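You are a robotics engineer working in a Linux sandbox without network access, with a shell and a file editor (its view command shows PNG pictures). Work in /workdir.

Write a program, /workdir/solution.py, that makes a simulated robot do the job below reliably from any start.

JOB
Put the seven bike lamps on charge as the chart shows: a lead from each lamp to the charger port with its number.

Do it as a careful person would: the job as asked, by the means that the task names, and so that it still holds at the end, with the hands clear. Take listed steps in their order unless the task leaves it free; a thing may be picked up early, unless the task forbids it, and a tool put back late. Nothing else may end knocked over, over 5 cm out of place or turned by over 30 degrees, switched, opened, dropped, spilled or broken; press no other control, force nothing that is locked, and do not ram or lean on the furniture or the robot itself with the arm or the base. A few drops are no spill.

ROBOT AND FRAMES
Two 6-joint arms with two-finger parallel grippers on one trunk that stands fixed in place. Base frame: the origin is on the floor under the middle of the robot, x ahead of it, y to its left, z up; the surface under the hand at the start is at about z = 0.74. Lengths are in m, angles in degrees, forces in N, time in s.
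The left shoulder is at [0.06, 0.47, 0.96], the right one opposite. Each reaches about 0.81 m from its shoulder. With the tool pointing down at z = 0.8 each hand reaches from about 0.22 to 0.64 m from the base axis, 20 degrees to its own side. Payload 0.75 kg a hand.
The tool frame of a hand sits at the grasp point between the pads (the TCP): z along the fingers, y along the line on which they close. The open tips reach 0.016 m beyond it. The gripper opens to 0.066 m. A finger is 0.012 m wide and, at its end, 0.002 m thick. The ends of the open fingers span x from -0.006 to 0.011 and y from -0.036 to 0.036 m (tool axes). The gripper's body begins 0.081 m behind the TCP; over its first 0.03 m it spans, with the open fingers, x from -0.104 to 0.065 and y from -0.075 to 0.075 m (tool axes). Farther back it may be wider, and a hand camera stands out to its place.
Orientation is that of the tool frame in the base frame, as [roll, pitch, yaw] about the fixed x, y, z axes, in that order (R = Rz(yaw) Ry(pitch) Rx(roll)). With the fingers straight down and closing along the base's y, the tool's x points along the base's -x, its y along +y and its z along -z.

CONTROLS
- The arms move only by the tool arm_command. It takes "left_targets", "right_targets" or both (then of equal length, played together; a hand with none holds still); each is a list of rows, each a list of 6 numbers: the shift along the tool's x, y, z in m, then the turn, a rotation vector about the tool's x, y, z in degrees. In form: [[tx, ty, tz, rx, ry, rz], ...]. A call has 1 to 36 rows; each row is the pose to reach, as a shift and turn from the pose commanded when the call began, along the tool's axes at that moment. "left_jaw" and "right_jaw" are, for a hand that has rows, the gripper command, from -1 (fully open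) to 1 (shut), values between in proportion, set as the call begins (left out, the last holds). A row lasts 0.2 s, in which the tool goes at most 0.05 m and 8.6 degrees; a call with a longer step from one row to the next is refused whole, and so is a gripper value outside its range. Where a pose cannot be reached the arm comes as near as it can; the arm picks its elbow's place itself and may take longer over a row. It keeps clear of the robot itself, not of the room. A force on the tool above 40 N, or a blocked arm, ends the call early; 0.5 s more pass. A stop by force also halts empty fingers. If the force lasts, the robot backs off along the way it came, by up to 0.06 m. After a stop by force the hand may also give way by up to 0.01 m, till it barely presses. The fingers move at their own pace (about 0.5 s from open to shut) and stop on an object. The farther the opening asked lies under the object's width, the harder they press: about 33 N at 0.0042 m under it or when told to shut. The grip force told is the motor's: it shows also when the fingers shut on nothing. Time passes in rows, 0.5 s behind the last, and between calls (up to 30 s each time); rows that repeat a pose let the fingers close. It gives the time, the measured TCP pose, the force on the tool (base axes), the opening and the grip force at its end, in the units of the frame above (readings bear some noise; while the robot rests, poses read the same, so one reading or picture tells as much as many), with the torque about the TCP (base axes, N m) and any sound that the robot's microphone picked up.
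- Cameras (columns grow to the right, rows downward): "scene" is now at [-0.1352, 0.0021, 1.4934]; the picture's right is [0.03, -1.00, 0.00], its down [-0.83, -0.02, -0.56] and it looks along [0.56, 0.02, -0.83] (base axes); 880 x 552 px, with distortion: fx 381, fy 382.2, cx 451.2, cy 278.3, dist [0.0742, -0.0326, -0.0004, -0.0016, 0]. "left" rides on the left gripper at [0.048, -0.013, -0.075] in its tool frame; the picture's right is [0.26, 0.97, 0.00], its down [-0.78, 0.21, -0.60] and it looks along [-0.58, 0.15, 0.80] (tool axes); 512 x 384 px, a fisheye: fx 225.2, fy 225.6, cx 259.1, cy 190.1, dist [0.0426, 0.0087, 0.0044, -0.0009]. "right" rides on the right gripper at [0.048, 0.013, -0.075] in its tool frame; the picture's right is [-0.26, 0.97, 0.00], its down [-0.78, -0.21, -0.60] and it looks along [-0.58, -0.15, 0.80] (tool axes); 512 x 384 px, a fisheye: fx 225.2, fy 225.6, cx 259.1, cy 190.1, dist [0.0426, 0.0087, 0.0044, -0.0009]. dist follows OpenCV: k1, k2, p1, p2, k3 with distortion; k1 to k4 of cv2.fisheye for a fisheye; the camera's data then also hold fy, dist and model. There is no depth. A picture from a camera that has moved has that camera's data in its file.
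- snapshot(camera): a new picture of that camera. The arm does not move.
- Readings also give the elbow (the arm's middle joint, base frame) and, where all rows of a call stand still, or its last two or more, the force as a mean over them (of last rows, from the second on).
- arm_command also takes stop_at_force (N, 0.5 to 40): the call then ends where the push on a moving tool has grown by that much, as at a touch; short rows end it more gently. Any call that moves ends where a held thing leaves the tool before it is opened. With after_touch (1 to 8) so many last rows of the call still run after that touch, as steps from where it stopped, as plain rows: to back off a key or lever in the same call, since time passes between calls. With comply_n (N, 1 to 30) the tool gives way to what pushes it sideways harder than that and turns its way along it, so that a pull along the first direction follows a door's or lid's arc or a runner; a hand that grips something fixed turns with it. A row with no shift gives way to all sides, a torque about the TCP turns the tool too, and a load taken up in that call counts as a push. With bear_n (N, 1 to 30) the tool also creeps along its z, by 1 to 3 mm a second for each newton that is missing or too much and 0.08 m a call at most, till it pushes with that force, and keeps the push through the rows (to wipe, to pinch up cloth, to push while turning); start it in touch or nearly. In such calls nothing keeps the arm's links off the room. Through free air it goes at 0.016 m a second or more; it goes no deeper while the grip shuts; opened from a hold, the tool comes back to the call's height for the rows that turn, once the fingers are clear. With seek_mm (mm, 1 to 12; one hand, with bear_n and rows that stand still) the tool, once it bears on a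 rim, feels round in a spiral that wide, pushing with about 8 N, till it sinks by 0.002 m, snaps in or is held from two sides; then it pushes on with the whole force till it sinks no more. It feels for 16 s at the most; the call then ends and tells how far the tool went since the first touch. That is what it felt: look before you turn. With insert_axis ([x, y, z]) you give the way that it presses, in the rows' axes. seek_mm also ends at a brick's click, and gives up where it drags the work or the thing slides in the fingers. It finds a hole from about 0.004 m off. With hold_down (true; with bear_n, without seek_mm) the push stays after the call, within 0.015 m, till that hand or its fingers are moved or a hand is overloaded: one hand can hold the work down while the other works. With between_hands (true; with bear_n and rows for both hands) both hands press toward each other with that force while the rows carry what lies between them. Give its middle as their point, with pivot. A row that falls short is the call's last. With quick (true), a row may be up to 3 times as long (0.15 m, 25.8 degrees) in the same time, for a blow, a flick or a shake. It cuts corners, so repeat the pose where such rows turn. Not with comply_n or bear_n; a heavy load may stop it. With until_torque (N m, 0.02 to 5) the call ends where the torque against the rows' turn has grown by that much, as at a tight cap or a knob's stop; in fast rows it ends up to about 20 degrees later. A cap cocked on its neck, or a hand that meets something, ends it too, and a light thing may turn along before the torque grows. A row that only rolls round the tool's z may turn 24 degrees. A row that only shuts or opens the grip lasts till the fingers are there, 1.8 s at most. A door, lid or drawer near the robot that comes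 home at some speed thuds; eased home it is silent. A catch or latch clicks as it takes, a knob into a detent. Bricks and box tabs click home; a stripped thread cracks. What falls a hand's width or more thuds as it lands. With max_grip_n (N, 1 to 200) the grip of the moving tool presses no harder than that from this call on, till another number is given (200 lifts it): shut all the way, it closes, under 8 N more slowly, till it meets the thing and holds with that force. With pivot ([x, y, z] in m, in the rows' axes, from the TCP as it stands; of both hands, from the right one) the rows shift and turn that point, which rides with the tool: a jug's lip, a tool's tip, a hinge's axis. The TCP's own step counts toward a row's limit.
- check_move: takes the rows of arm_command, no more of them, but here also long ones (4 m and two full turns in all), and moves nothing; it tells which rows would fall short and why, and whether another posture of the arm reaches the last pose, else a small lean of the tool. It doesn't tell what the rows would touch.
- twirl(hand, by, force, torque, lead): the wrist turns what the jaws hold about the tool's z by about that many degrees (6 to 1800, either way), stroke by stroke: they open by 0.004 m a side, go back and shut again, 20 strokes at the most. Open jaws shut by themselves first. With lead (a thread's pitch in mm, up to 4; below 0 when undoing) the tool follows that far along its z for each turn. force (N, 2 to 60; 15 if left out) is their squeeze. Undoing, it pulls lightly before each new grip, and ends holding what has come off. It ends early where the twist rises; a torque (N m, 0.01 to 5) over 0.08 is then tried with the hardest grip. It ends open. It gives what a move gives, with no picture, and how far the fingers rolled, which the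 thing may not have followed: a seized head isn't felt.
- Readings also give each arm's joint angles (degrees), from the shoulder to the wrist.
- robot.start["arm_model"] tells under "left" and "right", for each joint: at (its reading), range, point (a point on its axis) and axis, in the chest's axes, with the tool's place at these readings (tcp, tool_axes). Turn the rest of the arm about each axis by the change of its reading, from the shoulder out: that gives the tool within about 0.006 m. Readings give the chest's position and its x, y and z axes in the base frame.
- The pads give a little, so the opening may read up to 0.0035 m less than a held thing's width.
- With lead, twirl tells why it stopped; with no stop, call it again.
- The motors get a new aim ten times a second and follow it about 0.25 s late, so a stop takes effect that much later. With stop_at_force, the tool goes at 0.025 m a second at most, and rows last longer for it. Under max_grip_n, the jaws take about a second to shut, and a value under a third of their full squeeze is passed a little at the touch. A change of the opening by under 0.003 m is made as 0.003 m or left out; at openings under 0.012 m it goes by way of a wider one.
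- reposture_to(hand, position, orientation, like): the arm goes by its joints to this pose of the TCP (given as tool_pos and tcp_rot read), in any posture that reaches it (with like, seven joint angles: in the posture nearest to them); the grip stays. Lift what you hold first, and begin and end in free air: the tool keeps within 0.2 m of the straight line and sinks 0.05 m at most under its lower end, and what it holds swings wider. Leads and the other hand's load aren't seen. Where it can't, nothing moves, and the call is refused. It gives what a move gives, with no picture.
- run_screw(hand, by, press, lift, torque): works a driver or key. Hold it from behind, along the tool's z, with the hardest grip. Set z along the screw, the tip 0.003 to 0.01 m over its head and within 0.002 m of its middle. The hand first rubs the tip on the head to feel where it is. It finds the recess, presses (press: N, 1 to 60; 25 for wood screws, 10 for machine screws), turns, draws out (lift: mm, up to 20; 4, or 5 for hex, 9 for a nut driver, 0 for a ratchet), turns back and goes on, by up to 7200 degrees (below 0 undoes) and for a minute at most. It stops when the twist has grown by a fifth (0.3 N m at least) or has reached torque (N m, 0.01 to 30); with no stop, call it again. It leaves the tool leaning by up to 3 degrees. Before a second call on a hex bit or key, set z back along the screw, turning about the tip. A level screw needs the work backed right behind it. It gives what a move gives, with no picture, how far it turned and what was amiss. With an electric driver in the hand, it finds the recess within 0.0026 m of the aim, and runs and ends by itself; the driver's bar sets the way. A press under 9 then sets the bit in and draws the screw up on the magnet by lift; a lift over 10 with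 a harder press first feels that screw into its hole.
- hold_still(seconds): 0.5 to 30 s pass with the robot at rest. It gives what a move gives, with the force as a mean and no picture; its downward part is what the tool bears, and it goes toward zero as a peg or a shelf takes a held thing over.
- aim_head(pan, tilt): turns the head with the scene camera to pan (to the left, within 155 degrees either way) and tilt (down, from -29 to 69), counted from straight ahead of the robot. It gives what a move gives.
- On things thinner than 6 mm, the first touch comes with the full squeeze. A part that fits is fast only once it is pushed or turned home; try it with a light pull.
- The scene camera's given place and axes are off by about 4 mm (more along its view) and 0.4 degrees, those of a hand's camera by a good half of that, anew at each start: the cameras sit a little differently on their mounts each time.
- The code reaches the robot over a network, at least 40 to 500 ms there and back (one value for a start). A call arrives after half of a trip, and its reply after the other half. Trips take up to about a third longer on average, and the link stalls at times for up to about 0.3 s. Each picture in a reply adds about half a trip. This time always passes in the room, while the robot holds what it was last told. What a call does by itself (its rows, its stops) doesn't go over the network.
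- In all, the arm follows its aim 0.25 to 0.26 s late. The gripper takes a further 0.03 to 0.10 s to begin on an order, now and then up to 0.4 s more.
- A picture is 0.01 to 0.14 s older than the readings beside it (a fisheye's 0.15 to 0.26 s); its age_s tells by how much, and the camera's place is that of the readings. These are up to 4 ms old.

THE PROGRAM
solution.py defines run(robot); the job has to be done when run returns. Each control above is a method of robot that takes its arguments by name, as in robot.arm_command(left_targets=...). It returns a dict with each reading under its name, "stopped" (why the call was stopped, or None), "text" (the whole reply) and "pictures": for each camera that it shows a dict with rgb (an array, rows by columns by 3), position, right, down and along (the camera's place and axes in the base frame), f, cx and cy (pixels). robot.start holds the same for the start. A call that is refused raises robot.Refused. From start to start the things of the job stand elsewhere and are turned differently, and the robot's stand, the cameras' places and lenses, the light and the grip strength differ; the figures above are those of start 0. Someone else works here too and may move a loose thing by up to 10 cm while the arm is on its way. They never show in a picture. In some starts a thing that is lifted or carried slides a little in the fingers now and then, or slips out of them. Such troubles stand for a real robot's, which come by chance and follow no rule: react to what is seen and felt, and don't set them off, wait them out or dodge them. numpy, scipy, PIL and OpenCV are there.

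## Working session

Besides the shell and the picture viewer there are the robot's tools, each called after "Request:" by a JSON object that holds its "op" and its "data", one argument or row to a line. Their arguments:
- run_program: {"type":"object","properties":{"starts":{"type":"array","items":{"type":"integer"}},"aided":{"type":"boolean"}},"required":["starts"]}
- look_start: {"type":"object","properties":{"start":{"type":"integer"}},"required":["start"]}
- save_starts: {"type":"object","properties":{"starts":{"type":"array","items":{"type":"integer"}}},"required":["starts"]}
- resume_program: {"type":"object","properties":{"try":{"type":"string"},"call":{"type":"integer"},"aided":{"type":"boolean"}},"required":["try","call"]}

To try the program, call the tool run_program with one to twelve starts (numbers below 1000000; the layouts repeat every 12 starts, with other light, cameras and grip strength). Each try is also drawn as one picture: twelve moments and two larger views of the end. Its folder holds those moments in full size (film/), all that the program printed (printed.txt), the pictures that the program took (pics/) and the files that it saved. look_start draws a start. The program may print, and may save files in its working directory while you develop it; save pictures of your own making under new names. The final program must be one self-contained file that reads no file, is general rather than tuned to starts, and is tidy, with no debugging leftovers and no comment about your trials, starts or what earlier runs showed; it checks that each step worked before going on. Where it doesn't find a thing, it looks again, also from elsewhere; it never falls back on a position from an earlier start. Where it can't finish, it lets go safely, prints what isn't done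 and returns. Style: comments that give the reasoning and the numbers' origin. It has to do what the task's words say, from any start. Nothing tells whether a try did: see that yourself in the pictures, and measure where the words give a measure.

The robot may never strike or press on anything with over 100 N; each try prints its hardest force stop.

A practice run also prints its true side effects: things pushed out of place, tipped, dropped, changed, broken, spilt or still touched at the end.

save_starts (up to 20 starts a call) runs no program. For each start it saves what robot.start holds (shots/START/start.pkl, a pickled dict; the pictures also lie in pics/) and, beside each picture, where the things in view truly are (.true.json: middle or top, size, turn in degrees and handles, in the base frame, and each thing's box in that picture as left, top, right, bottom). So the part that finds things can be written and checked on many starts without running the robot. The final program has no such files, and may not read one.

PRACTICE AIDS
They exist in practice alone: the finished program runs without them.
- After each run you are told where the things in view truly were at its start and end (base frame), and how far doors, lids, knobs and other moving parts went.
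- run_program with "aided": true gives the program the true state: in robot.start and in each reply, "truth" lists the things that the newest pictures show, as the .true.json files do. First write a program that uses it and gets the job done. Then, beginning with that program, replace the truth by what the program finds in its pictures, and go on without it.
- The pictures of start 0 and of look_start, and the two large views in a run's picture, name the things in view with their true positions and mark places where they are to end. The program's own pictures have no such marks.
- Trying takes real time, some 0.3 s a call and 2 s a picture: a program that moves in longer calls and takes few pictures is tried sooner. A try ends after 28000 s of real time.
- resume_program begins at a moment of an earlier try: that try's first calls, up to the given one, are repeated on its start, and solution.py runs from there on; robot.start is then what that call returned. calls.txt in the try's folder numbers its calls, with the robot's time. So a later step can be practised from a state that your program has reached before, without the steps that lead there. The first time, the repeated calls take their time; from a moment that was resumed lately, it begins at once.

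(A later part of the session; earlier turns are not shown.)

```bash
cd /workdir && sed -n 346,682p src/8_job.py
```

```text
        self.lay_down(hand, plug, grip, wish)
        return True

    # ---- plugging in
    def sight(self, hand, plug, held):
        """Where the plug sits in the fingers now, or None if it has left them. Black on black shows nothing new."""
        if hand.gap() < plug.kind.width - 4 * MM:
            return None
        camera = self.look(hand, skip=[plug.socket] if self.miss(hand.pose(), plug, held)[0] < 0.016 else []).placed(*hand.model.mount())
        fit = fit_held(camera, plug.kind, held, [1.2, 0.3, 0.5, 2.5, 0.7])
        for spread, least in (([3, 0.3, 1.5, 7, 1], 0.6), ([6, 0.3, 3, 15, 1], 0.69)):
            if fit[1] < 0.68:
                wider = fit_held(camera, plug.kind, held, spread)
                fit = wider if wider[1] > max(fit[1] + 0.06, least) else fit
        held = fit[0] if fit[1] > 0.5 else held
        log('  see', self.miss(hand.pose(), plug, held) * 1000, hand.marks, 't', hand.reply['time'])  #DEV
        return held

    def miss(self, pose, plug, held):
        """From the plug's tip to the socket's mouth, in the station's axes, with the tool at `pose`."""
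        return MARKS[plug.socket] - self.station.local(pose[0] + pose[1] @ tip_of(plug, held))

    def facing(self, plug, held, offset, pitch=0, yaw=0):
        """The tool's pose with the plug square to the station, its tip at `offset` (station's axes) from the socket."""
        R = self.station.R @ turn('y', pitch) @ turn('z', yaw) @ held[1].T
        return self.station.world(MARKS[plug.socket] + offset) - R @ tip_of(plug, held), R

    def offer(self, hand, plug, held, aim):
        """Bring the tip from the standoff to `aim`. Gives the plug's pose in the fingers, or None if it has left them."""
        def creep(back, gain):
            miss = self.miss(hand.pose(), plug, held) + aim
            hand.creep(self.station.R @ np.r_[miss[0] - back, gain * miss[1:]])
        hand.move(self.facing(plug, held, aim + [-0.034, 0, 0.004]), self.facing(plug, held, aim + [-0.022, 0, 0]), step=0.01)
        held = self.sight(hand, plug, held)
        if held is None or np.isinf(hand.strain(*self.facing(plug, held, aim))):
            return None
        hand.move(self.facing(plug, held, aim + [-0.011, 0, 0]), step=0.003)
        creep(4 * MM, 0.8)
        creep(0, 0.6)
        held = self.sight(hand, plug, held)
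        if held is not None and np.abs(self.miss(hand.pose(), plug, held) + aim).max() > 1.5 * MM:
            creep(0, 0.8)
            log('   again', self.miss(hand.pose(), plug, held) * 1000)  #DEV
        return held

    def push_home(self, hand, plug, held):
        """Drive the plug in along the socket's axis, wobbling it about its tip so that it cannot jam, harder while it goes on in line."""
        inward, tip, home = self.station.inward, tip_of(plug, held), plug.kind.tongue + MM
        for force, wobble in ((12, 2), (16, 3), (20, 4), (24, 3)):
            depth, *aside = -self.miss(hand.pose(), plug, held)
            depth, aside = min(depth, home), np.clip(aside, -0.7 * MM, 0.7 * MM)
            steps = [(self.facing(plug, held, [depth, *aside]), force * k / 3) for k in (1, 2, 3)]
            for turns in np.arange(1, 15) / 7:
                pitch, yaw = wobble * np.sin(2 * np.pi * turns), 0.75 * wobble * np.cos(2 * np.pi * turns)
                eased = force > 16 and 0.9 < turns < 1.2
                steps.append((self.facing(plug, held, [depth + (home - depth) * min(turns, 1), *aside], pitch, yaw), 0 if eased else force))
            hand.press(tip, inward, steps + [(self.facing(plug, held, [home, *aside]), force)] * 2)
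            miss = self.miss(hand.pose(), plug, held)
            log('  DRIVE', force, 'snap' if hand.snapped else 'no', miss * 1000, hand.reply[hand.side + '_wrist_force'])  #DEV
            if not hand.reply['stopped']:
                hand.press(tip, inward, [(hand.pose(), 0)] * 3)
            if hand.snapped or miss[0] > -3 * MM or np.abs(miss[1:]).max() > 4 * MM:
                return

    def withdraw(self, hand, plug, held):
        """Draw the tip clear of the socket, pulling harder only while it sticks."""
        for force in (1, 6, 12, 18, 24, 32):
            if self.miss(hand.pose(), plug, held)[0] > 3 * MM:
                break
            p, R = hand.pose()
            hand.press(tip_of(plug, held), -self.station.inward, [((p - k * 8 * MM * self.station.inward, R), k * force) for k in (0.25, 0.5, 0.75, 1, 1)])
            log('  pull', force, self.miss(hand.pose(), plug, held) * 1000)  #DEV

    def insert(self, hand, plug, held):
        """Carry the held plug to its socket and put it in. Gives whether it sits deep enough to be let go."""
        inward, standoff = self.station.inward, self.facing(plug, held, [-0.045, 0, 0.014])
        here, there = self.span((plug, plug.partner))
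        if not self.carry(hand, plug, self.route(hand, plug, standoff, there + 0.31 * np.sign(here - there)) + [standoff]):
            return False
        ways = [(False, 1.2 if plug.kind is ROUND else 1.7, 0.5), (True, 2.3, 0.3), (False, 0.7, 1.2), (True, 1.5, -0.6)]
        if VAR['seek'] and plug.socket >= 7: ways = [ways[k] for k in (1, 0, 3, 2)]  #DEV
        for seek, aside, up in ways:
            held = self.offer(hand, plug, held, np.array([-2, hand.sign * aside, up]) * MM)
            if held is None:
                return False
            t0 = hand.reply['time']  #DEV
            miss = self.miss(hand.bear(inward, 14, seek_mm=3) if seek else hand.bear(inward, 6, rows=9), plug, held)
            log('  SEEK' if seek else '  PROBE', 'snap' if hand.snapped else 'no', miss * 1000, '%.1fs' % (hand.reply['time'] - t0))  #DEV
            if not hand.snapped and abs(miss[1]) < 1.5 * MM and (miss[0] < -2.3 * MM or plug.kind is not ROUND and abs(miss[2]) < 1.9 * MM):
                held = self.sight(hand, plug, held) if seek else held
                if held is None:
                    return False
                self.push_home(hand, plug, held)
            if hand.snapped:
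                return True
            held = self.sight(hand, plug, held)
            if held is None:
                return False
            miss = self.miss(hand.pose(), plug, held)
            if -miss[0] > max(plug.kind.tongue - 5 * MM, 3 * MM) and abs(miss[1]) < 1.5 * MM and abs(miss[2]) < 6 * MM:
                return True
            self.withdraw(hand, plug, held)
        return False

    def sitting(self, camera, plug):
        """How far the plug stands out of its socket, or None if the picture does not show its outline there."""
        def pose(x):
            R = self.station.R @ turn('y', x[3]) @ turn('z', x[4])
            return self.station.world(MARKS[plug.socket] + [0, x[1] * MM, x[2] * MM]) - R[:, 0] * (BODY / 2 + x[0] * MM), R
        x, match = max((fit_plug(camera, plug.kind, pose, [out, 0, 0, -1, 0], [1.8, 1, 0.3, 1.5, 2], 10) for out in (1, 4.5)), key=lambda fit: fit[1])
        log('  sitting', plug.kind.name, plug.socket, 'match %.2f' % match, x)  #DEV
        return x[0] * MM if match > 0.5 else None

    def empty(self, camera, socket):
        """Whether the picture shows the socket's bare mouth."""
        marks = dark_marks(camera, self.station, 0.006)
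        near = np.linalg.norm(marks[:, :2] - camera.project(self.station.world(MARKS[socket])), axis=1) < 4
        return bool((near & (marks[:, 2] > 0.7 * MARK_SIZE[socket, 0])).any())

    def release(self, hand, plug):
        """Let go of a plug that is in its socket and lift the fingers straight off it."""
        hand.grip(plug.kind.width + 7 * MM)
        p, R = hand.pose()
        hand.move((p + 0.02 * UP - 0.002 * self.station.inward, R), (p + 0.04 * UP, R), step=0.012)
        plug.place = np.r_[self.seat(plug.socket)[0][:2], self.station.heading]
        plug.snapped = hand.snapped

    def finish(self, hand, plug, grip):
        """From just over a plug left in its socket: see that it is home, else grip it afresh, free of any cant, and push."""
        for pushes in range(4):
            camera = self.look(hand, skip=[plug.socket])
            out = self.sitting(camera, plug)
            if out is None and self.empty(camera, plug.socket):
                break
            if (plug.snapped and (out is None or out < 2.5 * MM)) or (pushes and out is not None and out < MM):
                plug.seated = True
                break
            middle = self.seat(plug.socket)[0] - (4 * MM if out is None else out) * self.station.inward
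            p, R = grip_pose(middle - UP * plug.kind.height / 2, self.station.heading, grip)
            hand.snapped = False
            hand.move((p + 0.014 * UP, R), step=0.01)
            hand.move((p, R), step=0.004, free=False)
            hand.grip(0.0)
            p, R = hand.pose()
            held = R.T @ (middle - p) * [1, 0, 1], R.T @ self.station.R
            log('  regrip gap %.1f' % (hand.gap() * 1000), held[0] * 1000)  #DEV
            if hand.gap() > plug.kind.height - 2 * MM and not hand.snapped:
                if pushes == 3:
                    self.withdraw(hand, plug, held)
                    self.back_out(hand, plug, grip)
                    return
                self.push_home(hand, plug, held)
            missed = hand.gap() < plug.kind.height - 2 * MM
            self.release(hand, plug)
            if missed and out is None:
                break
        self.rise(hand)

    def revisit(self, plug):
        hand = self.use(self.hand_for(plug.socket))
        lean = min((14, 20, 26), key=lambda lean: hand.strain(*self.holding(plug.socket, lean)))
        p, R = self.holding(plug.socket, lean)
        hand.move((p + 0.09 * UP, R), (p + 0.04 * UP, R), gap=plug.kind.width + 7 * MM)
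        self.finish(hand, plug, Grip(7 * MM, plug.kind.width + 7 * MM, lean, False))

    def back_out(self, hand, plug, grip):
        plug.place = np.r_[hand.pose()[0][:2], self.station.heading]
        self.lay_down(hand, plug, grip)

    def find(self, plug):
        if not self.locate(plug):
            raise GiveUp(f'a {plug.kind.name} plug was not found again')

    def late(self):
        return max(hand.reply['time'] for hand in self.hands) > PATIENCE

    def span(self, lead):
        return [self.seat(plug.socket)[0][1] for plug in lead]

    def move_to(self, plug, wish):
        for _ in range(3):
            self.find(plug)
            if np.linalg.norm(plug.place[:2] - wish) < 0.012 or self.shift(plug, wish):
                return

    def make_room(self, lead):
        """Move aside the loose leads that this one would come to lie on, each without crossing its two ends the wrong way."""
        face = self.station.origin[0]
        for other in sorted(self.leads, key=lambda other: -other[0].kind.white - other[0].place[1]):
            waits = other[0].kind.white and not lead[0].kind.white
            span = [y for black in self.leads if not black[0].kind.white for y in self.span(black)] if waits else self.span(lead)
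            if other is lead or any(plug.seated for plug in other) or max(covered(plug.place, span, face) for plug in other) < 0.008:
                continue
            y = np.mean([plug.place[1] for plug in other])
            stray = waits and y > min(span) + 0.08
            side = 1 if stray or y > np.mean(span) else -1
            inner, outer = sorted(other, key=lambda plug: side * MARKS[plug.socket, 1])
            stays = not stray and covered(inner.place, span, face) < 0
            edge = inner.place[1] if stays else side * (max(side * end for end in span) + (0.095 if stray else 0.035))
            log('ROOM', other[0].kind.name, 'stray' if stray else '', side, edge, [plug.place * [1e3, 1e3, 1] for plug in other])  #DEV
            for plug, wish in ((outer, edge + side * 0.045), (inner, edge)):
                if side * (wish - plug.place[1]) > 0.012:
                    self.move_to(plug, np.array([face - 0.115 if stray else min(plug.place[0], face - 0.09), wish]))

    def connect(self, plug):
        kind, hand = plug.kind, self.hand_for(plug.socket)
        for attempt in range(8):
            log('== connect', kind.name, 'socket', plug.socket, 'attempt', attempt, 't', max(h.reply['time'] for h in self.hands), 'real', dev.real())  #DEV
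            if dev.real() > LIMIT: raise dev.Stop()  #DEV
            if self.late():
                raise GiveUp('it has taken too long')
            if any(hand.popped for hand in self.hands):
                self.check()
            self.find(plug)
            cost, lean = self.lean_for(hand, kind, plug.place, plug.socket)
            log('lean', cost, lean)  #DEV
            if cost > 12:
                self.shift(plug)
                continue
            toe = 8 * MM - 0.025 * np.tan(np.radians(max(19 - lean, 0)))
            grips = [Grip(toe - back * MM, kind.width + more * MM, lean, False) for back in (0, 3, 6) for more in (14, 9, 5)]
            camera = self.hover(hand, plug, grips[0])
            if camera is None:
                continue
            grip, in_the_way = self.clearest(camera, plug, grips)
            if in_the_way > 15 and (attempt % 3 < 2 or np.isinf(in_the_way)):
                self.shift(plug)
                continue
            held = self.take(hand, plug, grip)
            if held is None:
                plug.misses += 1
                if plug.misses % 2 == 0:
                    self.shift(plug)
            elif not kind.fits(hand.gap()):
                self.lay_down(hand, plug, grip)
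            elif self.insert(hand, plug, held):
                self.release(hand, plug)
                self.finish(hand, plug, grip)
            else:
                may_stick = hand.gap() < kind.width - 4 * MM and self.miss(hand.pose(), plug, held)[0] < 0.04
                self.back_out(hand, plug, grip)
                if may_stick:
                    self.revisit(plug)
            if plug.seated:
                self.robot.snapshot(camera='scene')  #DEV
                return
        raise GiveUp(f'a {kind.name} plug would not go in')

    def check(self):
        """Look over all the plugs that were put in, and go back to any that does not plainly sit home."""
        log('CHECK')  #DEV
        for hand in self.hands:
            hand.popped = False
        due = sorted(self.seated(), key=lambda plug: plug.place[1])
        doubtful = []
        while due:
            x, y = due[0].place[:2]
            camera = self.from_above(x - 0.02, y + 0.033, 0.13)
            while due and due[0].place[1] < y + 0.07:
                plug = due.pop(0)
                out = self.sitting(camera, plug)
                if out is None or out > 3 * MM:
                    doubtful.append(plug)
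        for plug in doubtful:
            log('DOUBTFUL', plug.kind.name, plug.socket)  #DEV
            plug.seated, plug.dragged = False, True
            self.revisit(plug)

    def next_lead(self, tried):
        """Share the lamps out among the leads not yet begun, and give the lead to take now: black ones first."""
        begun = [lead for lead in self.leads if any(plug.seated for plug in lead)]
        queue = list(begun)
        for white, lamps in ((False, range(4)), (True, range(4, 7))):
            spans = {lamp: (self.seat(self.ports[lamp])[0][1], self.seat(7 + lamp)[0][1]) for lamp in lamps if all(end.socket != 7 + lamp for _, end in begun)}
            for lead, lamp in plan([lead for lead in self.leads if lead not in begun and lead[0].kind.white == white], spans, self.station.origin[0]):
                lead[0].socket, lead[1].socket = self.ports[lamp], 7 + lamp
                queue.append(lead)
        log('plan', [(lead[0].kind.name[0], round(float(lead[0].place[1]), 2), int(lead[0].socket) + 1) for lead in queue[len(begun):]])  #DEV
        return next((lead for lead in queue if lead not in tried and not all(plug.seated for plug in lead)), None)

    def in_order(self, lead):
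        """The loose ends of a lead in the order to put them in."""
        def cost(plug):
            aside = self.seat(plug.socket)[0][1] - plug.partner.place[1]
            crosses = aside * (MARKS[plug.socket, 1] - MARKS[plug.partner.socket, 1]) < 0
            return max(0.09 - abs(aside), 0) / 0.03 + max(abs(aside) - 0.26, 0) / 0.05 + 20 * (crosses and plug.kind.white) + 0.3 * (plug is lead[1])
        return sorted((plug for plug in lead if not plug.seated), key=cost)

    def work(self):
        self.find_station()
        self.survey()
        for _ in range(3):
            tried = []
            for lead in iter(lambda: self.next_lead(tried), None):
                tried.append(lead)
                try:
                    if not self.late():
                        self.make_room(lead)
                    for plug in self.in_order(lead):
                        self.connect(plug)
                except GiveUp as reason:
                    print('A lead is put off:', reason)
                    log('PUT OFF', reason)  #DEV
            self.check()
            if len(self.seated()) == 14 or self.late():
                return

    def leave(self):
        """Put down whatever a hand still holds, and draw both hands clear."""
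        for hand in self.hands:
            if hand.shut:
                p, R = hand.pose()
                clear = np.array([min(p[0], self.station.origin[0] - 0.07), p[1], p[2]])
                if not hand.snapped:
                    hand.move((clear, R), (np.r_[clear[:2], TABLE + 0.018], R), step=0.01, free=False)
                self.let_go(hand, min(hand.gap() + 8 * MM, OPEN))
            hand.park()

    def report(self):
        done = {lead[0].socket + 1 for lead in self.leads if all(plug.seated for plug in lead)}
        left = [str(number) for number in range(1, 8) if number not in done]
        print(f'Not done: lamp {", ".join(left)} not on charge.' if left else 'All seven lamps are on charge.')

def run(robot):
    robot = dev.begin(robot)  #DEV
    job = Job(robot)
    try:
        job.work()
    except dev.Stop: print('time cap')  #DEV
    except Exception as reason:
        print('Stopped:', reason)
        import traceback; log(traceback.format_exc()); print(traceback.format_exc()[-600:])  #DEV
    job.leave()
    job.report()
    print('sim', int(max(h.reply['time'] for h in job.hands)), VAR, 'real', dev.real())  #DEV
    log('END', len(job.seated()), 'sim', int(max(h.reply['time'] for h in job.hands)), 'real', dev.real())  #DEV
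    robot.snapshot(camera='scene')  #DEV
```

```bash
cd /workdir && cat src/5_model.py src/6_hand.py src/7_track.py
```

```text
# ---------------------------------------------------------------- arm calibration
class ArmModel:
    SPREAD = np.r_[[1.5, 1.2, 1.5, 3, 2, 3], [2.5] * 3, [0.3] * 3, [5, 5, 1]]
    PLAY = np.array([0.12, 0.1, 0.15, 0.25, 0.25, 0.25])

    def __init__(self, side, start):
        self.side = side
        p, R = read_pose(start, side)
        camera = Camera(start['pictures'][side])
        self.mount_p, self.mount_R = R.T @ (camera.p - p), R.T @ camera.R
        self.x = np.zeros(21)
        self.P = np.diag(np.r_[self.SPREAD, self.PLAY] ** 2)

    def see_fingers(self, raw, gap):
        shift, match = find_mount(raw.placed(self.mount_p, self.mount_R), gap)
        if match > 0.5:
            self.x[6:9] = shift
            self.P[6:9, 6:9] = np.eye(3) * 0.4 ** 2
        return match > 0.5

    def joints_of(self, camera):
        R = camera.R @ self.mount_R.T
        return inverse(self.side, camera.p - R @ self.mount_p, R)

    def tool(self, q, x=None):
        x = self.x if x is None else x
        p, R = forward(self.side, q + x[:6] + x[15:])
        return p + x[12:15] * MM, R

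    def mount(self, x=None):
        x = self.x if x is None else x
        return self.mount_p + x[6:9] * MM, from_rotvec(x[9:12]) @ self.mount_R

    def camera(self, camera, q, x=None):
        (p, R), (mp, mR) = self.tool(q, x), self.mount(x)
        return camera.placed(p + R @ mp, R @ mR)

    def joints_for(self, p, R):
        return inverse(self.side, p - self.x[12:15] * MM, R) - self.x[:6] - self.x[15:]

    def moved(self, keep):
        self.x[15:] *= keep
        self.P[15:] *= keep
        self.P[:, 15:] *= keep
        self.P[15:, 15:] += np.diag(self.PLAY ** 2) * (1 - keep ** 2)

    def linearise(self, predict, x):
        base = predict(x)
        return base, np.stack([(predict(x + d) - base) / 0.01 for d in np.eye(21) * 0.01], -1)

    def update(self, predict, seen, noise):
        x, weight = self.x.copy(), np.ones(len(seen))
        for i in range(5):
            base, J = self.linearise(predict, x)
            if i > 1:
                weight = 1 / (1 + (np.linalg.norm(seen - base, axis=1) / (2.5 * noise)) ** 2)
            H = J.reshape(-1, 21)
            K = np.linalg.solve(H @ self.P @ H.T + np.diag(np.repeat(noise ** 2 / weight, 2)), H @ self.P).T
            x = self.x + K @ ((seen - base).ravel() + H @ (x - self.x))
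        return x, self.P - K @ H @ self.P, np.linalg.norm(seen - predict(x), axis=1)

    def register(self, raw, q, station, skip=(), least=1):
        use = np.array([i for i in range(len(MARKS)) if i not in skip])
        points = station.world(MARKS[use])
        base, J = self.linearise(lambda x: self.camera(raw, q, x).project(points), self.x)
        rough = np.sqrt(np.einsum('nai,ij,naj->n', J, self.P, J)).min() > 6
        found = dark_marks(self.camera(raw, q), station, 0.04 if rough else 0.006)
        if len(found) < least:
            return []
        fits = (np.abs(found[None, :, 2:] - MARK_SIZE[use, None]) < MARK_SIZE[use, None] * (0.4 if rough else 0.2) + 1.6 * MM).all(2)
        best = (0, [])
        spread = np.einsum('nai,ij,mbj->namb', J, self.P, J)
        for i, j in zip(*np.nonzero(fits)):
            pairs, cost = self._grow(i, j, base, spread, found[:, :2], fits, 1.0 if rough else 0.35)
            best = max(best, (len(pairs) - cost / 14, pairs))
        if len(best[1]) < least:
            return []
        i, j = np.array(best[1]).T
        noise = np.where(use[i] >= 14, 0.4, 0.2)
        x, P, miss = self.update(lambda x: self.camera(raw, q, x).project(points[i]), found[j, :2], noise)
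        good = miss < 4 * noise
        if good.sum() < max(least, 0.6 * len(i)):
            return []
        self.x, self.P = x, (P + P.T) / 2
        return sorted(use[i[good]].tolist())

    @staticmethod
    def _grow(i, j, base, spread, seen, fits, noise):
        n = len(base)
        at, C, fits = base.copy(), spread.reshape(2 * n, 2 * n).copy(), fits.copy()
        pairs, cost = [], 0.0
        while True:
            S = C.reshape(n, 2, n, 2)[np.arange(n), :, np.arange(n)] + noise ** 2 * np.eye(2)
            gap = seen[None] - at[:, None]
            d2 = np.einsum('nma,nab,nmb->nm', gap, np.linalg.inv(S), gap)
            if pairs:
                rank = np.where(fits & (d2 < 12), d2 + np.log(np.linalg.det(S))[:, None], np.inf)
                i, j = np.unravel_index(rank.argmin(), rank.shape)
                if np.isinf(rank[i, j]):
                    return pairs, cost
            elif d2[i, j] > 20:
                return [], 0.0
            K = C[:, 2 * i:2 * i + 2] @ np.linalg.inv(S[i])
            at, C = at + (K @ gap[i, j]).reshape(n, 2), C - K @ C[2 * i:2 * i + 2]
            fits[i], fits[:, j] = False, False
            pairs.append((i, j))
            cost += d2[i, j]

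def read_pose(reply, side):
    return np.array(reply[side + '_tool_pos'], float), Rotation.from_euler('xyz', reply[side + '_tcp_rot'], degrees=True).as_matrix()


# ---------------------------------------------------------------- one arm
HEEL, TOE = np.array([8.1, 0, 16.3]) * MM, np.array([-1.8, 0, 16.0]) * MM
OPEN = 0.066

class Hand:
    GIVE = np.array([0.75, 0.19, 0.11, 0.9, 0.5, 4.0])

    def __init__(self, robot, side):
        self.robot, self.side, self.sign = robot, side, 1 if side == 'left' else -1
        self.model = ArmModel(side, robot.start)
        self.reply = robot.start
        self.aim = read_pose(robot.start, side)
        self.sag = np.array([0, -0.3, 0, 0, 0, 0.0])
        self.drag = np.array([0.13, 0.7, 0.4, 0.25, 0.3, 0.25])
        self.parked = self.shut = self.snapped = self.popped = False

    def joints(self):
        return inverse(self.side, *read_pose(self.reply, self.side))

    def pose(self):
        return self.model.tool(self.joints())

    def gap(self):
        return self.reply[self.side + '_finger_gap']

    def strain(self, p, R):
        """0 for an easy pose, growing toward a stretched arm or a straight wrist; infinite out of reach."""
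        q, wrist = self.model.joints_for(p, R), p - WRIST * R[:, 2]
        elbow, heading = q[2] - CRANK, np.degrees(np.arctan2(-R[0, 1], R[1, 1]))
        if not (20 < elbow < 150 and q[1] < 68 and 14 < q[4] < 100 and abs(q[3]) < 100 and abs(q[5]) < 168 and abs(q[0] - heading - q[5]) < 120):
            return np.inf
        if np.hypot(wrist[0], max(abs(wrist[1]) - 0.15, 0)) < 0.18:
            return np.inf
        return (max(50 - elbow, 0) / 14) ** 2 + (max(30 - q[4], 0) / 8) ** 2 + (max(q[1] - 62, 0) / 4) ** 2

    def command(self, aims, **options):
        """One call through poses as the motors read them. Gives whether it ran to its end."""
        p0, R0 = self.aim
        rows = [np.r_[R0.T @ (p - p0), to_rotvec(R0.T @ R)].tolist() for p, R in aims]
        self.reply = self.robot.arm_command(**{self.side + '_targets': rows}, **options)
        for sound in re.findall('snap|pop', str(self.reply.get('heard'))):
            self.popped |= sound == 'pop' and not self.snapped
            self.snapped = sound == 'snap'
        if 'heard' in self.reply: log('   HEARD', self.reply['heard'])  #DEV
        if self.reply['stopped'] and 'stop_at_force' not in options: log('   STOP', self.side, self.reply['stopped'][:110])  #DEV
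        if 'out of reach' in self.reply['text']: log('   SHORT', re.search('row .*', self.reply['text'])[0][:110])  #DEV
        ended = not self.reply['stopped'] and 'out of reach' not in self.reply['text']
        self.aim = aims[-1] if ended else read_pose(self.reply, self.side)
        return ended

    def find_aim(self, *directions):
        """Any stop sets the aim to the measured pose, and a small step against a contact or the joints' friction brings one."""
        for direction in directions:
            if not self.reply['stopped']:
                p, R = self.aim
                self.command([(p + k * 3 * MM * direction, R) for k in (1, 2, 3)], stop_at_force=0.5)
        if not self.reply['stopped']:
            log('   NO RESYNC')  #DEV
            self.aim = read_pose(self.reply, self.side)

    def send(self, aims, gap=None, **options):
        """Go through poses as the motors read them; overlong steps and calls are split. Gives whether nothing ended it early."""
        if gap is not None:
            options[self.side + '_jaw'], self.shut = float(1 - 2 * gap / OPEN), gap == 0
        aims, before = list(between([self.aim] + list(aims), 0.048, 8.2)), self.joints()
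        ended = all(self.command(aims[first:first + 36], **options) for first in range(0, len(aims), 36))
        if not ended:
            self.find_aim(UP)
        self.parked = False
        self.model.moved(0.98 * np.exp(-np.abs(self.joints() - before).max() / 25))
        return ended

    def move(self, *poses, step=0.035, free=True, **options):
        """Go through true poses, aiming past each by what the joints' friction and sag will hold back."""
        q = self.joints()
        lag, way, aims = inverse(self.side, *self.aim) - q, np.zeros(6), []
        for p, R in between([self.pose(), *poses], step, 6.5):
            goal = self.model.joints_for(p, R)
            moves = np.abs(goal - q) > 0.03
            way = np.where(moves, np.sign(goal - q), way)
            lag = np.where(moves, self.sag + way * self.drag, lag)
            q = np.where(moves, goal, q)
            aims.append(forward(self.side, q + lag))
        arrived = self.send(aims + aims[-1:], **options)
        if free and arrived:
            miss = np.clip(q - self.joints(), -0.6, 0.6) * (way != 0)
            self.sag += 0.4 * miss
            self.drag = np.maximum(self.drag + 0.15 * miss * way, 0.05)
        return arrived

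    def creep(self, shift):
        """A slow, straight step that keeps the joints' lag as it is."""
        p, R = self.aim
        self.send(between([(p, R), (p + shift, R)], 1.2 * MM, 1))

    def grip(self, gap):
        self.send([self.aim] * 3, gap=gap)

    def bear(self, inward, force, rows=3, **options):
        """Let the robot push along `inward` by itself, then take the load off. Gives the tool's pose under that load."""
        self.send([self.aim] * rows, bear_n=force, insert_axis=(self.pose()[1].T @ inward).tolist(), **options)
        loaded = self.pose()
        self.find_aim(inward, -inward)
        return loaded

    def press(self, point, direction, steps):
        """Go through (true pose, force) steps, pushing `point` (tool axes) along `direction`, by aiming past each by the joints' give."""
        q = self.joints()
        def at(q):
            p, R = self.model.tool(q)
            return p + R @ point
        levers = np.stack([(at(q + d) - at(q)) / np.radians(0.01) for d in np.eye(6) * 0.01])
        p, R = forward(self.side, q)
        go = inverse(self.side, p + 3 * MM * direction, R) - q
        lag = self.sag + self.drag * np.sign(go) * (np.abs(go) > 0.02 * np.abs(go).max())
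        self.send([forward(self.side, self.model.joints_for(*pose) + lag + self.GIVE * (levers @ direction) * force) for pose, force in steps])

    def park(self):
        if not self.parked:
            p, R = self.pose()
            self.move((np.r_[p[:2], max(p[2], TABLE + 0.12)], R), (np.array([0.32, self.sign * 0.38, TABLE + 0.19]), attitude(0, 0)), step=0.045)
            self.parked = True

    def look(self, station, skip=(), least=1):
        """A picture, placed by the arm's model after that has learnt from the station's marks in it."""
        raw = Camera(self.robot.snapshot(camera=self.side)['pictures'][self.side])
        q = self.model.joints_of(raw)
        raw.clear = open_view(raw.placed(*self.model.mount()), self.gap())
        self.marks = self.model.register(raw, q, station, skip, least)
        return self.model.camera(raw, q)

# ---------------------------------------------------------------- which plug is which
class Plug:
    def __init__(self, kind, place):
        self.kind, self.place = kind, place
        self.partner = self.socket = None
        self.dragged = self.snapped = self.seated = False
        self.misses = 0
        self.roll, self.odd_gap = 40, 0

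def apart(a, b):
    """How far a plug has moved between two places; a turn counts by what it moves its ends."""
    return np.linalg.norm(a[:2] - b[:2]) + 0.02 * np.radians(abs(wrap(a[2] - b[2])))

def doubt(credit):
    return 25 * max(0.78 - credit, 0)

def pair_up(found):
    """The leads as they were laid out, each with its two plugs side by side: [(wide, lamp end)], and whether all are sure."""
    leads, sure = [], True
    for wide, end, count in ((BLACK_WIDE, ROUND, 4), (WHITE_WIDE, SMALL, 3)):
        wides, ends = (sorted((one for one in found if one[0] is kind), key=lambda one: -one[2])[:count + 2] for kind in (wide, end))
        cost = np.array([[apart(a[1], b[1]) / 0.015 + doubt(a[2]) + doubt(b[2]) for b in ends] for a in wides]).reshape(len(wides), len(ends))
        pairs = sorted(zip(*linear_sum_assignment(cost.clip(max=25))), key=lambda pair: cost[pair])[:count]
        sure &= len(pairs) == count and all(cost[pair] < 7 for pair in pairs)
        for i, j in pairs:
            a, b = Plug(*wides[i][:2]), Plug(*ends[j][:2])
            a.partner, b.partner = b, a
            leads.append((a, b))
    return leads, sure

def in_view(camera, plug):
    p, R = lying(plug.kind, plug.place)
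    ends = p + np.outer([-0.03, 0, 0.025], R[:, 0])
    return np.linalg.norm((p - camera.p)[:2]) < 0.8 * (camera.p[2] - TABLE) and camera.sample(ends[None], camera.clear).min() > 0.5

def identify(plugs, found, cameras):
    """The likeliest match of the plugs on the table to those seen: {plug: (place, credit)}."""
    matched = {}
    for kind in KINDS:
        mine, seen = [plug for plug in plugs if plug.kind is kind], [one for one in found if one[0] is kind]
        cost = np.full((len(mine), len(seen) + len(mine)), 1e3)
        for i, plug in enumerate(mine):
            for j, (_, place, credit) in enumerate(seen):
                d = apart(plug.place, place)
                moved = 1 + 1.2 * np.log1p(d / 0.01) + d / 0.1 if plug.dragged else 2 * np.log1p(d / 0.004) + d / 0.05
                cost[i, j] = moved - 5 * np.exp(-(d / 0.006) ** 2) + doubt(credit) - np.clip(50 * (credit - 0.62), 0, 10)
            cost[i, len(seen) + i] = 9 if any(in_view(camera, plug) for camera in cameras) else 1.5
        matched.update({mine[i]: seen[j][1:] for i, j in zip(*linear_sum_assignment(cost)) if j < len(seen)})
    return matched

def covered(place, span, face):
    """How far (above 0) a loose plug lies within the loop of a lead that is plugged in at the two y of `span`."""
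    inside = min(place[1] - min(span), max(span) - place[1])
    return inside + 0.025 - 0.4 * max(face - 0.06 - place[0], 0)

def plan(leads, spans, face):
    """Leads of one colour in the order to take them, each with its lamp; `spans` holds each lamp's (y of port, y of lamp)."""
    def cost(lead, lamp, others, later):
        span, places = spans[lamp], [plug.place for other in others for plug in other]
        depths = np.array([covered(place, span, face) for place in places])
        cramped = np.array([1 + (abs(place[1]) < abs(np.mean(span))) for place in places])
        barred = sum(min(span) < y < max(span) for other in later for y in spans[other])
        ways = np.abs([plug.place[1] - y for plug, y in zip(lead, span)]).clip(max=0.3)
        return (cramped * np.clip(depths / 0.02, 0, 1)) @ (1 + depths / 0.1) + 0.2 * barred + 10 * ways @ ways + 1.5 * len(others) * (ways.max() == 0.3)

    @functools.cache
    def best(leads, lamps):
        ways = [(cost(lead, lamp, leads - {lead}, lamps - {lamp}), (lead, lamp), best(leads - {lead}, lamps - {lamp})) for lead in leads for lamp in lamps]
        return min(((now + later, [step] + steps) for now, step, (later, steps) in ways), key=lambda way: way[0], default=(0, []))
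    return best(frozenset(leads), frozenset(spans))[1]
```

```bash
cd /workdir && cat src/2_outlines.py src/3_station.py devlib.py fuzz.py
```

```text
# ---------------------------------------------------------------- outlines
def silhouette(camera, solids, p, R):
    """Points along the outline of a union of convex solids: (model points, outward normals in the picture, solid's index)."""
    hulls = []
    for cloud in solids:
        uv = camera.project(p + cloud @ R.T)
        ring = cv2.convexHull(uv.astype(np.float32), returnPoints=False)[:, 0]
        ring = np.r_[ring, ring[0]]
        side = np.diff(uv[ring], axis=0)
        length = np.linalg.norm(side, axis=1) + 1e-9
        hulls.append((cloud[ring], uv[ring], np.stack([side[:, 1], -side[:, 0]], 1) / length[:, None], np.r_[0, np.cumsum(length)]))
    spacing = sum(h[3][-1] for h in hulls) / 110
    parts = []
    for k, (corners, uv, normals, run) in enumerate(hulls):
        s = np.arange(spacing / 2, run[-1], spacing)
        i = np.searchsorted(run, s) - 1
        t = ((s - run[i]) / (run[i + 1] - run[i]))[:, None]
        at = uv[i] + t * (uv[i + 1] - uv[i])
        free = np.ones(len(s), bool)
        for other in hulls[:k] + hulls[k + 1:]:
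            free &= np.einsum('nma,ma->nm', at[:, None] - other[1][None, :-1], other[2]).max(1) > 0.8
        parts.append(((corners[i] + t * (corners[i + 1] - corners[i]))[free], normals[i][free], np.full(free.sum(), k)))
    return [np.concatenate(column) for column in zip(*parts)]

def fit_outline(camera, shade, outline, pose, guess, spread, rounds, faint, pull=0.01):
    """Pose numbers for which the outline runs from low `shade` inside to high outside."""
    rng = np.random.default_rng(0)
    guess, spread = np.array(guess, float), np.array(spread, float)
    x, root = guess, np.diag(spread)
    for round_ in range(rounds):
        if round_ % 2 == 0:
            points, normals, weights = outline(*pose(x))
            def pixels(x):
                p, R = pose(x)
                return camera.project(p + points @ R.T)
            x0, base = x, pixels(x)
            slope = np.stack([(pixels(x + d) - base).ravel() for d in np.diag(spread) * 0.1]) / (0.1 * spread[:, None])
            near = np.round(base + 4 * normals).astype(int).clip(0, np.array(shade.shape[::-1]) - 1)
            level = faint(np.percentile(np.abs(shade[near[:, 1], near[:, 0]]), 65))
        tries = np.vstack([x, x + rng.standard_normal((400 if round_ < 2 else 150, len(x))) @ root])
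        uv = base + ((tries - x0) @ slope).reshape(len(tries), -1, 2)
        reach = np.clip(0.6 * np.linalg.norm(root @ slope) / np.sqrt(2 * len(base)), 1.0, 3.0)
        inner, outer = (cv2.remap(shade, (uv + s * reach * normals).astype(np.float32), None, cv2.INTER_LINEAR) for s in (-1, 1))
        edge = (outer - inner) / np.hypot(outer - inner, level)
        match = edge @ weights / weights.sum()
        best = np.argsort(pull * (((tries - guess) / spread) ** 2).sum(1) - match)[:20]
        rank = np.linspace(1, 0.1, 20) ** 2
        x = rank @ tries[best] / rank.sum()
        root = np.linalg.cholesky(np.cov(tries[best].T) * 1.3 + 0.1 * root.T @ root).T
    return x, match[best[0]]

def finger_outline(gap):
    t = np.linspace(0, 1, 14)[:, None]
    rear, front = np.array([8.1, gap / 2 / MM + 0.1, 16.5]), np.array([-1.8, gap / 2 / MM - 0.2, 15.9])
    corners = [rear + 25 * np.array([0.2, 0.43, -1]), rear, front, front + 25 * np.array([-0.34, 0.09, -1])]
    edges = [a + (b - a) * (0.08 + 0.84 * t) for a, b in zip(corners, corners[1:])]
    return [edge * [1, side, 1] * MM for side in (1, -1) for edge in edges]

def find_mount(camera, gap):
    """`camera` is given in tool axes. Its shift (mm, own axes) that puts the fingers where it sees them."""
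    edges = finger_outline(gap)
    normals = []
    for k, edge in enumerate(edges):
        along = np.gradient(camera.project(edge), axis=0)
        normals.append((-1 if k < 3 else 1) * along[:, ::-1] * [1, -1] / np.linalg.norm(along, axis=1)[:, None])
    points, normals = np.vstack(edges), np.vstack(normals)
    shift, match = fit_outline(camera, cv2.GaussianBlur(camera.grey, (0, 0), 0.7), lambda p, R: (points, normals, np.ones(len(points))),
                                  lambda x: (-camera.R @ x * MM, np.eye(3)), [0, 0, 0], [1.6, 1.6, 3.5], rounds=10, faint=lambda ground: 0.35 * ground + 2, pull=0.003)
    return camera.R @ shift, match

def finger_solids(gap):
    wedge = [(8.1, 0, 16.4), (-1.8, 0, 16), (8.1, 1, 16.4), (-1.8, 1, 16), (21, 4, -50), (21, 28, -50), (-24, 4, -50), (-24, 9, -50)]
    root = [(x, y, z) for x, z in ((20, -38), (26, -43), (29, -50), (29, -80), (-30, -80), (-22, -50)) for y in (5, 28)]
    return [(np.array(solid) + [0, gap / 2 / MM, 0]) * [1, side, 1] * MM for solid in (wedge, root) for side in (1, -1)]

def cover(camera, solids, p, R, grow):
    """The pixels that the solids hide, widened by `grow` pixels."""
    mask = np.zeros(camera.grey.shape, np.uint8)
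    for cloud in solids:
        between = (cloud[:, None] + cloud[None]).reshape(-1, 3) / 2 if len(cloud) < 20 else cloud
        ring = cv2.convexHull(np.round(camera.project(p + between @ R.T) * 16).astype(np.int32))
        cv2.fillConvexPoly(mask, ring, 1, shift=4)
    return cv2.dilate(mask, cv2.getStructuringElement(cv2.MORPH_ELLIPSE, (2 * grow + 1,) * 2))

def open_view(camera, gap):
    """1 where a hand's picture shows the room, 0 on its fingers and outside the fisheye's circle."""
    v, u = np.indices(camera.grey.shape)
    inside = np.hypot(u - camera.c[0], v - camera.c[1]) < 1.12 * camera.f[0]
    return (inside & (cover(camera, finger_solids(gap), np.zeros(3), np.eye(3), 1) == 0)).astype(np.float32)

# ---------------------------------------------------------------- station
PORT_Z, LAMP_Z = 30 * MM, 52 * MM
PORTS = np.array([[0, (3 - k) * 32 * MM, PORT_Z] for k in range(7)])
LAMPS = np.array([[0, y * MM, LAMP_Z] for y in (360, 300, 240, 180, -180, -240, -300)])
DIGITS = PORTS + np.array([[0, y, z] for y, z in ((.2, 18.7), (.5, 19), (-.5, 19.3), (-.5, 19.2), (.2, 19.6), (.4, 19.1), (-.2, 21.1))]) * MM
MARKS = np.vstack([PORTS, LAMPS, DIGITS])
MARK_SIZE = np.array([[13, 5.5]] * 7 + [[5.5, 5.5]] * 4 + [[9.5, 4]] * 3 + [[10, 14]] * 7) * MM

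class Station:
    def __init__(self, x, y, heading):
        self.origin, self.heading = np.array([x, y, TABLE]), heading
        self.R = turn('z', heading)
        self.inward = self.R[:, 0]

    def world(self, local):
        return self.origin + np.asarray(local, float) @ self.R.T

    def local(self, world):
        return (np.asarray(world, float) - self.origin) @ self.R

def dark_marks(camera, station, margin, step=0.5 * MM):
    Y, Z = np.meshgrid(np.arange(-0.33 - margin, 0.39 + margin, step), np.arange(0.016 - margin, 0.070 + margin, step))
    face = camera.sample(station.world(np.stack([np.zeros_like(Y), Y, Z], -1)))
    size = int(10 * MM / step) | 1
    ground = cv2.morphologyEx(face, cv2.MORPH_CLOSE, np.ones((size, size), np.uint8))
    shade = face / np.maximum(ground, 1)
    count, labels, stats, _ = cv2.connectedComponentsWithStats(((shade < 0.62) & (ground > 35)).astype(np.uint8))
    found = []
    for i in range(1, count):
        x, y, w, h, area = stats[i]
        if not (2 * MM < w * step < 19 * MM and 1.5 * MM < h * step < 21 * MM):
            continue
        box = np.s_[max(y - 5, 0):y + h + 5, max(x - 5, 0):x + w + 5]
        blob = (labels[box] == i).astype(np.uint8)
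        rim = cv2.dilate(blob, np.ones((5, 5), np.uint8))
        ring = cv2.dilate(rim, np.ones((3, 3), np.uint8)) > rim
        if np.percentile(face[box][ring], 8) < 0.62 * np.median(ground[box][blob > 0]):
            continue
        weight = rim * np.clip(0.85 - shade[box], 0, 0.5)
        centre = [0, (weight * Y[box]).sum() / weight.sum(), (weight * Z[box]).sum() / weight.sum()]
        found.append(np.r_[camera.project(station.world(centre)), w * step, h * step])
    return np.array(found).reshape(-1, 4)

def find_station(camera):
    X, Y = np.meshgrid(np.arange(0.36, 0.74, 2 * MM), np.arange(-0.55, 0.60, 2 * MM), indexing='ij')
    ground = cv2.morphologyEx(camera.grey, cv2.MORPH_CLOSE, np.ones((5, 5), np.uint8))
    shade = 1 - camera.grey / np.maximum(ground, 40)
    best = (-1e9,)
    for heading in np.arange(-15, 15.1, 1.0):
        probes = np.vstack([MARKS[:14], MARKS[:14] + [0, 10 * MM, 0], MARKS[:14] - [0, 10 * MM, 0], PORTS - [0, 0, 10 * MM]])
        probes[14:21, 1] += 6 * MM; probes[28:35, 1] -= 6 * MM
        weights = np.r_[np.ones(14), -0.5 * np.ones(28), -np.ones(7)]
        if heading == -15:
            layers = {z: camera.sample(np.stack([X, Y, np.full_like(X, TABLE + z)], -1), shade) for z in set(probes[:, 2])}
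        score = np.zeros_like(X)
        for point, weight in zip(probes @ turn('z', heading).T, weights):
            shift = np.float32([[1, 0, -point[1] / (2 * MM)], [0, 1, -point[0] / (2 * MM)]])
            score += weight * cv2.warpAffine(layers[point[2]], shift, X.shape[::-1])
        i = np.unravel_index(score.argmax(), score.shape)
        best = max(best, (score[i], X[i], Y[i], heading))
    smooth = cv2.GaussianBlur(shade, (0, 0), 0.6)
    fit = least_squares(lambda s: 1 - camera.sample(Station(*s).world(MARKS[None, :14]), smooth)[0].astype(float), best[1:],
                        diff_step=None, x_scale=[MM, MM, 0.2], jac=lambda s: np.stack([(
                            camera.sample(Station(*(s - d)).world(MARKS[None, :14]), smooth)[0] - camera.sample(Station(*(s + d)).world(MARKS[None, :14]), smooth)[0]) / (2 * d.sum()) for d in np.diag([MM, MM, 0.2])], 1).astype(float))
    return Station(*fit.x), best[0]

class Numbers:
    """Keeps the sharpest view of each lamp's label and each port's digit, and matches them."""
    def __init__(self, station):
        v, u = np.mgrid[23:-24:-1, 18:-19:-1] * 0.5 * MM
        labels = [lamp + np.stack([21 * MM + 1.37 * v, 1.37 * u, 14 * MM + 0 * u], -1) for lamp in LAMPS]
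        digits = [port + np.stack([0 * u, u, 19.3 * MM + v], -1)[6:-6, 6:-6] for port in PORTS]
        self.grids = [station.world(grid) for grid in labels + digits]
        self.patches, self.sharpness = [None] * 14, np.zeros(14)

    def see(self, camera):
        for k, grid in enumerate(self.grids):
            a, b, c = camera.project(grid[[15, 16, 15], [12, 12, 13]])
            sharpness = np.linalg.svd([b - a, c - a])[1][1]
            if sharpness > self.sharpness[k] and camera.sample(grid[4:-4, 5:-5], camera.clear).min() > 0.5:
                self.patches[k], self.sharpness[k] = cv2.GaussianBlur(camera.sample(grid), (0, 0), 1.0), sharpness

    def read(self):
        """The port of each lamp, and the lamps whose match is in doubt."""
        match = np.array([[0 if label is None or digit is None else cv2.matchTemplate(label, digit, cv2.TM_CCOEFF_NORMED).max()
                           for digit in self.patches[7:]] for label in self.patches[:7]])
        ports = linear_sum_assignment(-match)[1]
        self.match = match
        return ports, [k for k, port in enumerate(ports) if match[k, port] < max(0.75, match[k].max())]

import os, pickle, time, sys
np.set_printoptions(precision=1, suppress=True, linewidth=220)
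class dev:
    class Stop(BaseException): pass
    T0, rec, file = time.time(), None, None
    real = staticmethod(lambda: int(time.time() - dev.T0))
    @staticmethod
    def start_number():
        try: return int(os.getcwd().split('start')[-1])
        except ValueError: return 0
    @staticmethod
    def begin(robot):
        try: dev.file = open('log.txt', 'w')
        except OSError: return robot
        dev.rec = dev.Recorder(robot); return dev.rec
    class Recorder:
        def __init__(s, robot):
            s.robot, s.n, s.start, s.Refused = robot, 0, robot.start, robot.Refused; s.put(('start', {}, s.start, 0))
        def put(s, e):
            with open('rec%03d.pkl' % (s.n // 80), 'ab') as f: pickle.dump(e, f)
        def __getattr__(s, name):
            def call(**k):
                t = time.time(); s.n += 1
                try: r = getattr(s.robot, name)(**k)
                except s.Refused as x: s.put((name, k, str(x), 0)); raise
                s.put((name, k, r, time.time() - t)); return r
            return call
def log(*a):
    if dev.file: print('%4d' % dev.rec.n, *a, file=dev.file, flush=True)
"""Kinematic mock robot + random perception, to shake coding errors out of the control flow."""
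import sys, time, pickle, importlib.util, collections; sys.path.insert(0,'/workdir')
import numpy as np, dev
from scipy.spatial.transform import Rotation
spec=importlib.util.spec_from_file_location('sol',sys.argv[3] if len(sys.argv)>3 else '/workdir/solution.py'); m=importlib.util.module_from_spec(spec); spec.loader.exec_module(m)
start=pickle.load(open('/workdir/shots/0/start.pkl','rb'))
class Mock:
    Refused=dev.Refused
    def __init__(s,rng,bad):
        s.start=start; s.rng=rng; s.bad=bad; s.r={k:v for k,v in start.items() if k!='pictures'}; s.r['time']=0; s.pose={h:m.read_pose(start,h) for h in ('left','right')}; s.kind=None; s.n=0
    def arm_command(s,**k):
        h='left' if 'left_targets' in k else 'right'; rows=np.array(k[h+'_targets']); assert 1<=len(rows)<=36 and np.isfinite(rows).all()
        prev=np.zeros(6)
        for row in rows:
            assert np.linalg.norm(row[:3]-prev[:3])<=0.05 and np.linalg.norm(m.to_rotvec(m.from_rotvec(prev[3:]).T@m.from_rotvec(row[3:])))<=8.6; prev=row
        p,R=s.pose[h]; p,R=p+R@rows[-1,:3],R@m.from_rotvec(rows[-1,3:]); r=dict(s.r); r.pop('heard',None); r['stopped']=None; s.n+=1
        if h+'_jaw' in k:
            j=k[h+'_jaw']; assert -1<=j<=1; g=(1-j)/2*0.066
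            if g==0: g=s.kind.width-0.0012 if s.rng.random()>s.bad*.5 else s.rng.choice([0,0.0024,s.kind.width+0.001,0.025])
            r[h+'_finger_gap']=g
        elif 0<r[h+'_finger_gap']<0.0175 and s.rng.random()<s.bad*.03: r[h+'_finger_gap']=0; r['stopped']='slip'
        if 'bear_n' in k and 'seek_mm' not in k:
            if s.rng.random()>s.bad: p=p+[0.006,-0.0015*(1 if h=='left' else -1),0]
        elif 'seek_mm' in k:
            if s.rng.random()>s.bad*.5: p=p+[0.008,-0.002*(1 if h=='left' else -1),0]; r['stopped']='sank'
            if s.rng.random()>s.bad*1.5: r['heard']='snap'; r['stopped']='sank'
        elif 'stop_at_force' in k: r['stopped']='force'; p,R=s.pose[h]
        elif sys._getframe(4).f_code.co_name=='press' and sys._getframe(4).f_locals['direction'][0]>=0 and len(rows)>8:
            p,R=s.pose[h]; p=p+[0.004,0,0]; r['stopped']='blocked'
            if s.rng.random()>s.bad*1.8: r['heard']='snap'
        r['text']='out of reach row 1' if s.rng.random()<s.bad*.02 else ''
        s.pose[h]=p,R; r[h+'_tool_pos']=p.tolist(); r[h+'_tcp_rot']=Rotation.from_matrix(R).as_euler('xyz',degrees=True).tolist(); r['time']+=0.2*len(rows)+.7; s.r=r
        return r
    def snapshot(s,camera): return {'pictures':start['pictures']}
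    def aim_head(s,**k): return s.r
RAW=m.Camera(start['pictures']['left'])
def trial(seed):
    rng=np.random.default_rng(seed); bad=[0,0.2,0.5][seed%3]; robot=Mock(rng,bad)
    def look(s,station,skip=(),least=1):
        p,R=s.pose(); s.marks=list(range(10)); return RAW.placed(p+R@s.model.mount_p,R@s.model.mount_R)
    m.Hand.look=look
    J=m.Job
    def survey(s):
        s.ports=np.array([1,0,3,2,5,6,4]); s.leads=[]
        for w,y in zip((0,1,0,0,1,0,1),(.35,.24,.14,.04,-.06,-.15,-.27)):
            x,h=rng.uniform(.39,.49),rng.uniform(-35,35)
            a,b=m.Plug(m.WHITE_WIDE if w else m.BLACK_WIDE,np.array([x,y,h])),m.Plug(m.SMALL if w else m.ROUND,np.array([x,y-.04,h])); a.partner,b.partner=b,a; s.leads.append((a,b))
    def find_station(s): s.station=m.Station(.52,.01,0); s.numbers=m.Numbers(s.station)
    def locate(s,plug):
        robot.kind=plug.kind; s.from_above(min(plug.place[0],.46),plug.place[1],.19)
        if plug.dragged: plug.place=plug.place+rng.normal(size=3)*[.01,.02,20+80*bad]; plug.place[0]=min(plug.place[0],.49); plug.place[2]=m.wrap(plug.place[2]); plug.dragged=False
        return rng.random()>bad*.05
    J.survey,J.find_station,J.locate=survey,find_station,locate
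    def fit_plug(camera,kind,pose,guess,spread,rounds=7): robot.kind=kind; return np.array(guess,float),0.9 if rng.random()>bad*.3 else 0.3
    m.fit_plug=fit_plug; m.clutter=lambda c:np.zeros_like(c.grey)
    if hasattr(m,'dev'): m.dev.begin=lambda r:r
    if len(sys.argv)>4: m.log=lambda *a: print(*a) if str(a[0])[:4] in ('plan','ROOM','== c','-- s','spot','PUT ') else None
    m.run(robot); print('seed',seed,'bad',bad,'calls',robot.n,'sim %.0f'%robot.r['time'])
for seed in range(int(sys.argv[1]),int(sys.argv[2])):
    t=time.time(); trial(seed); print('  cpu %.0f'%(time.time()-t))
```

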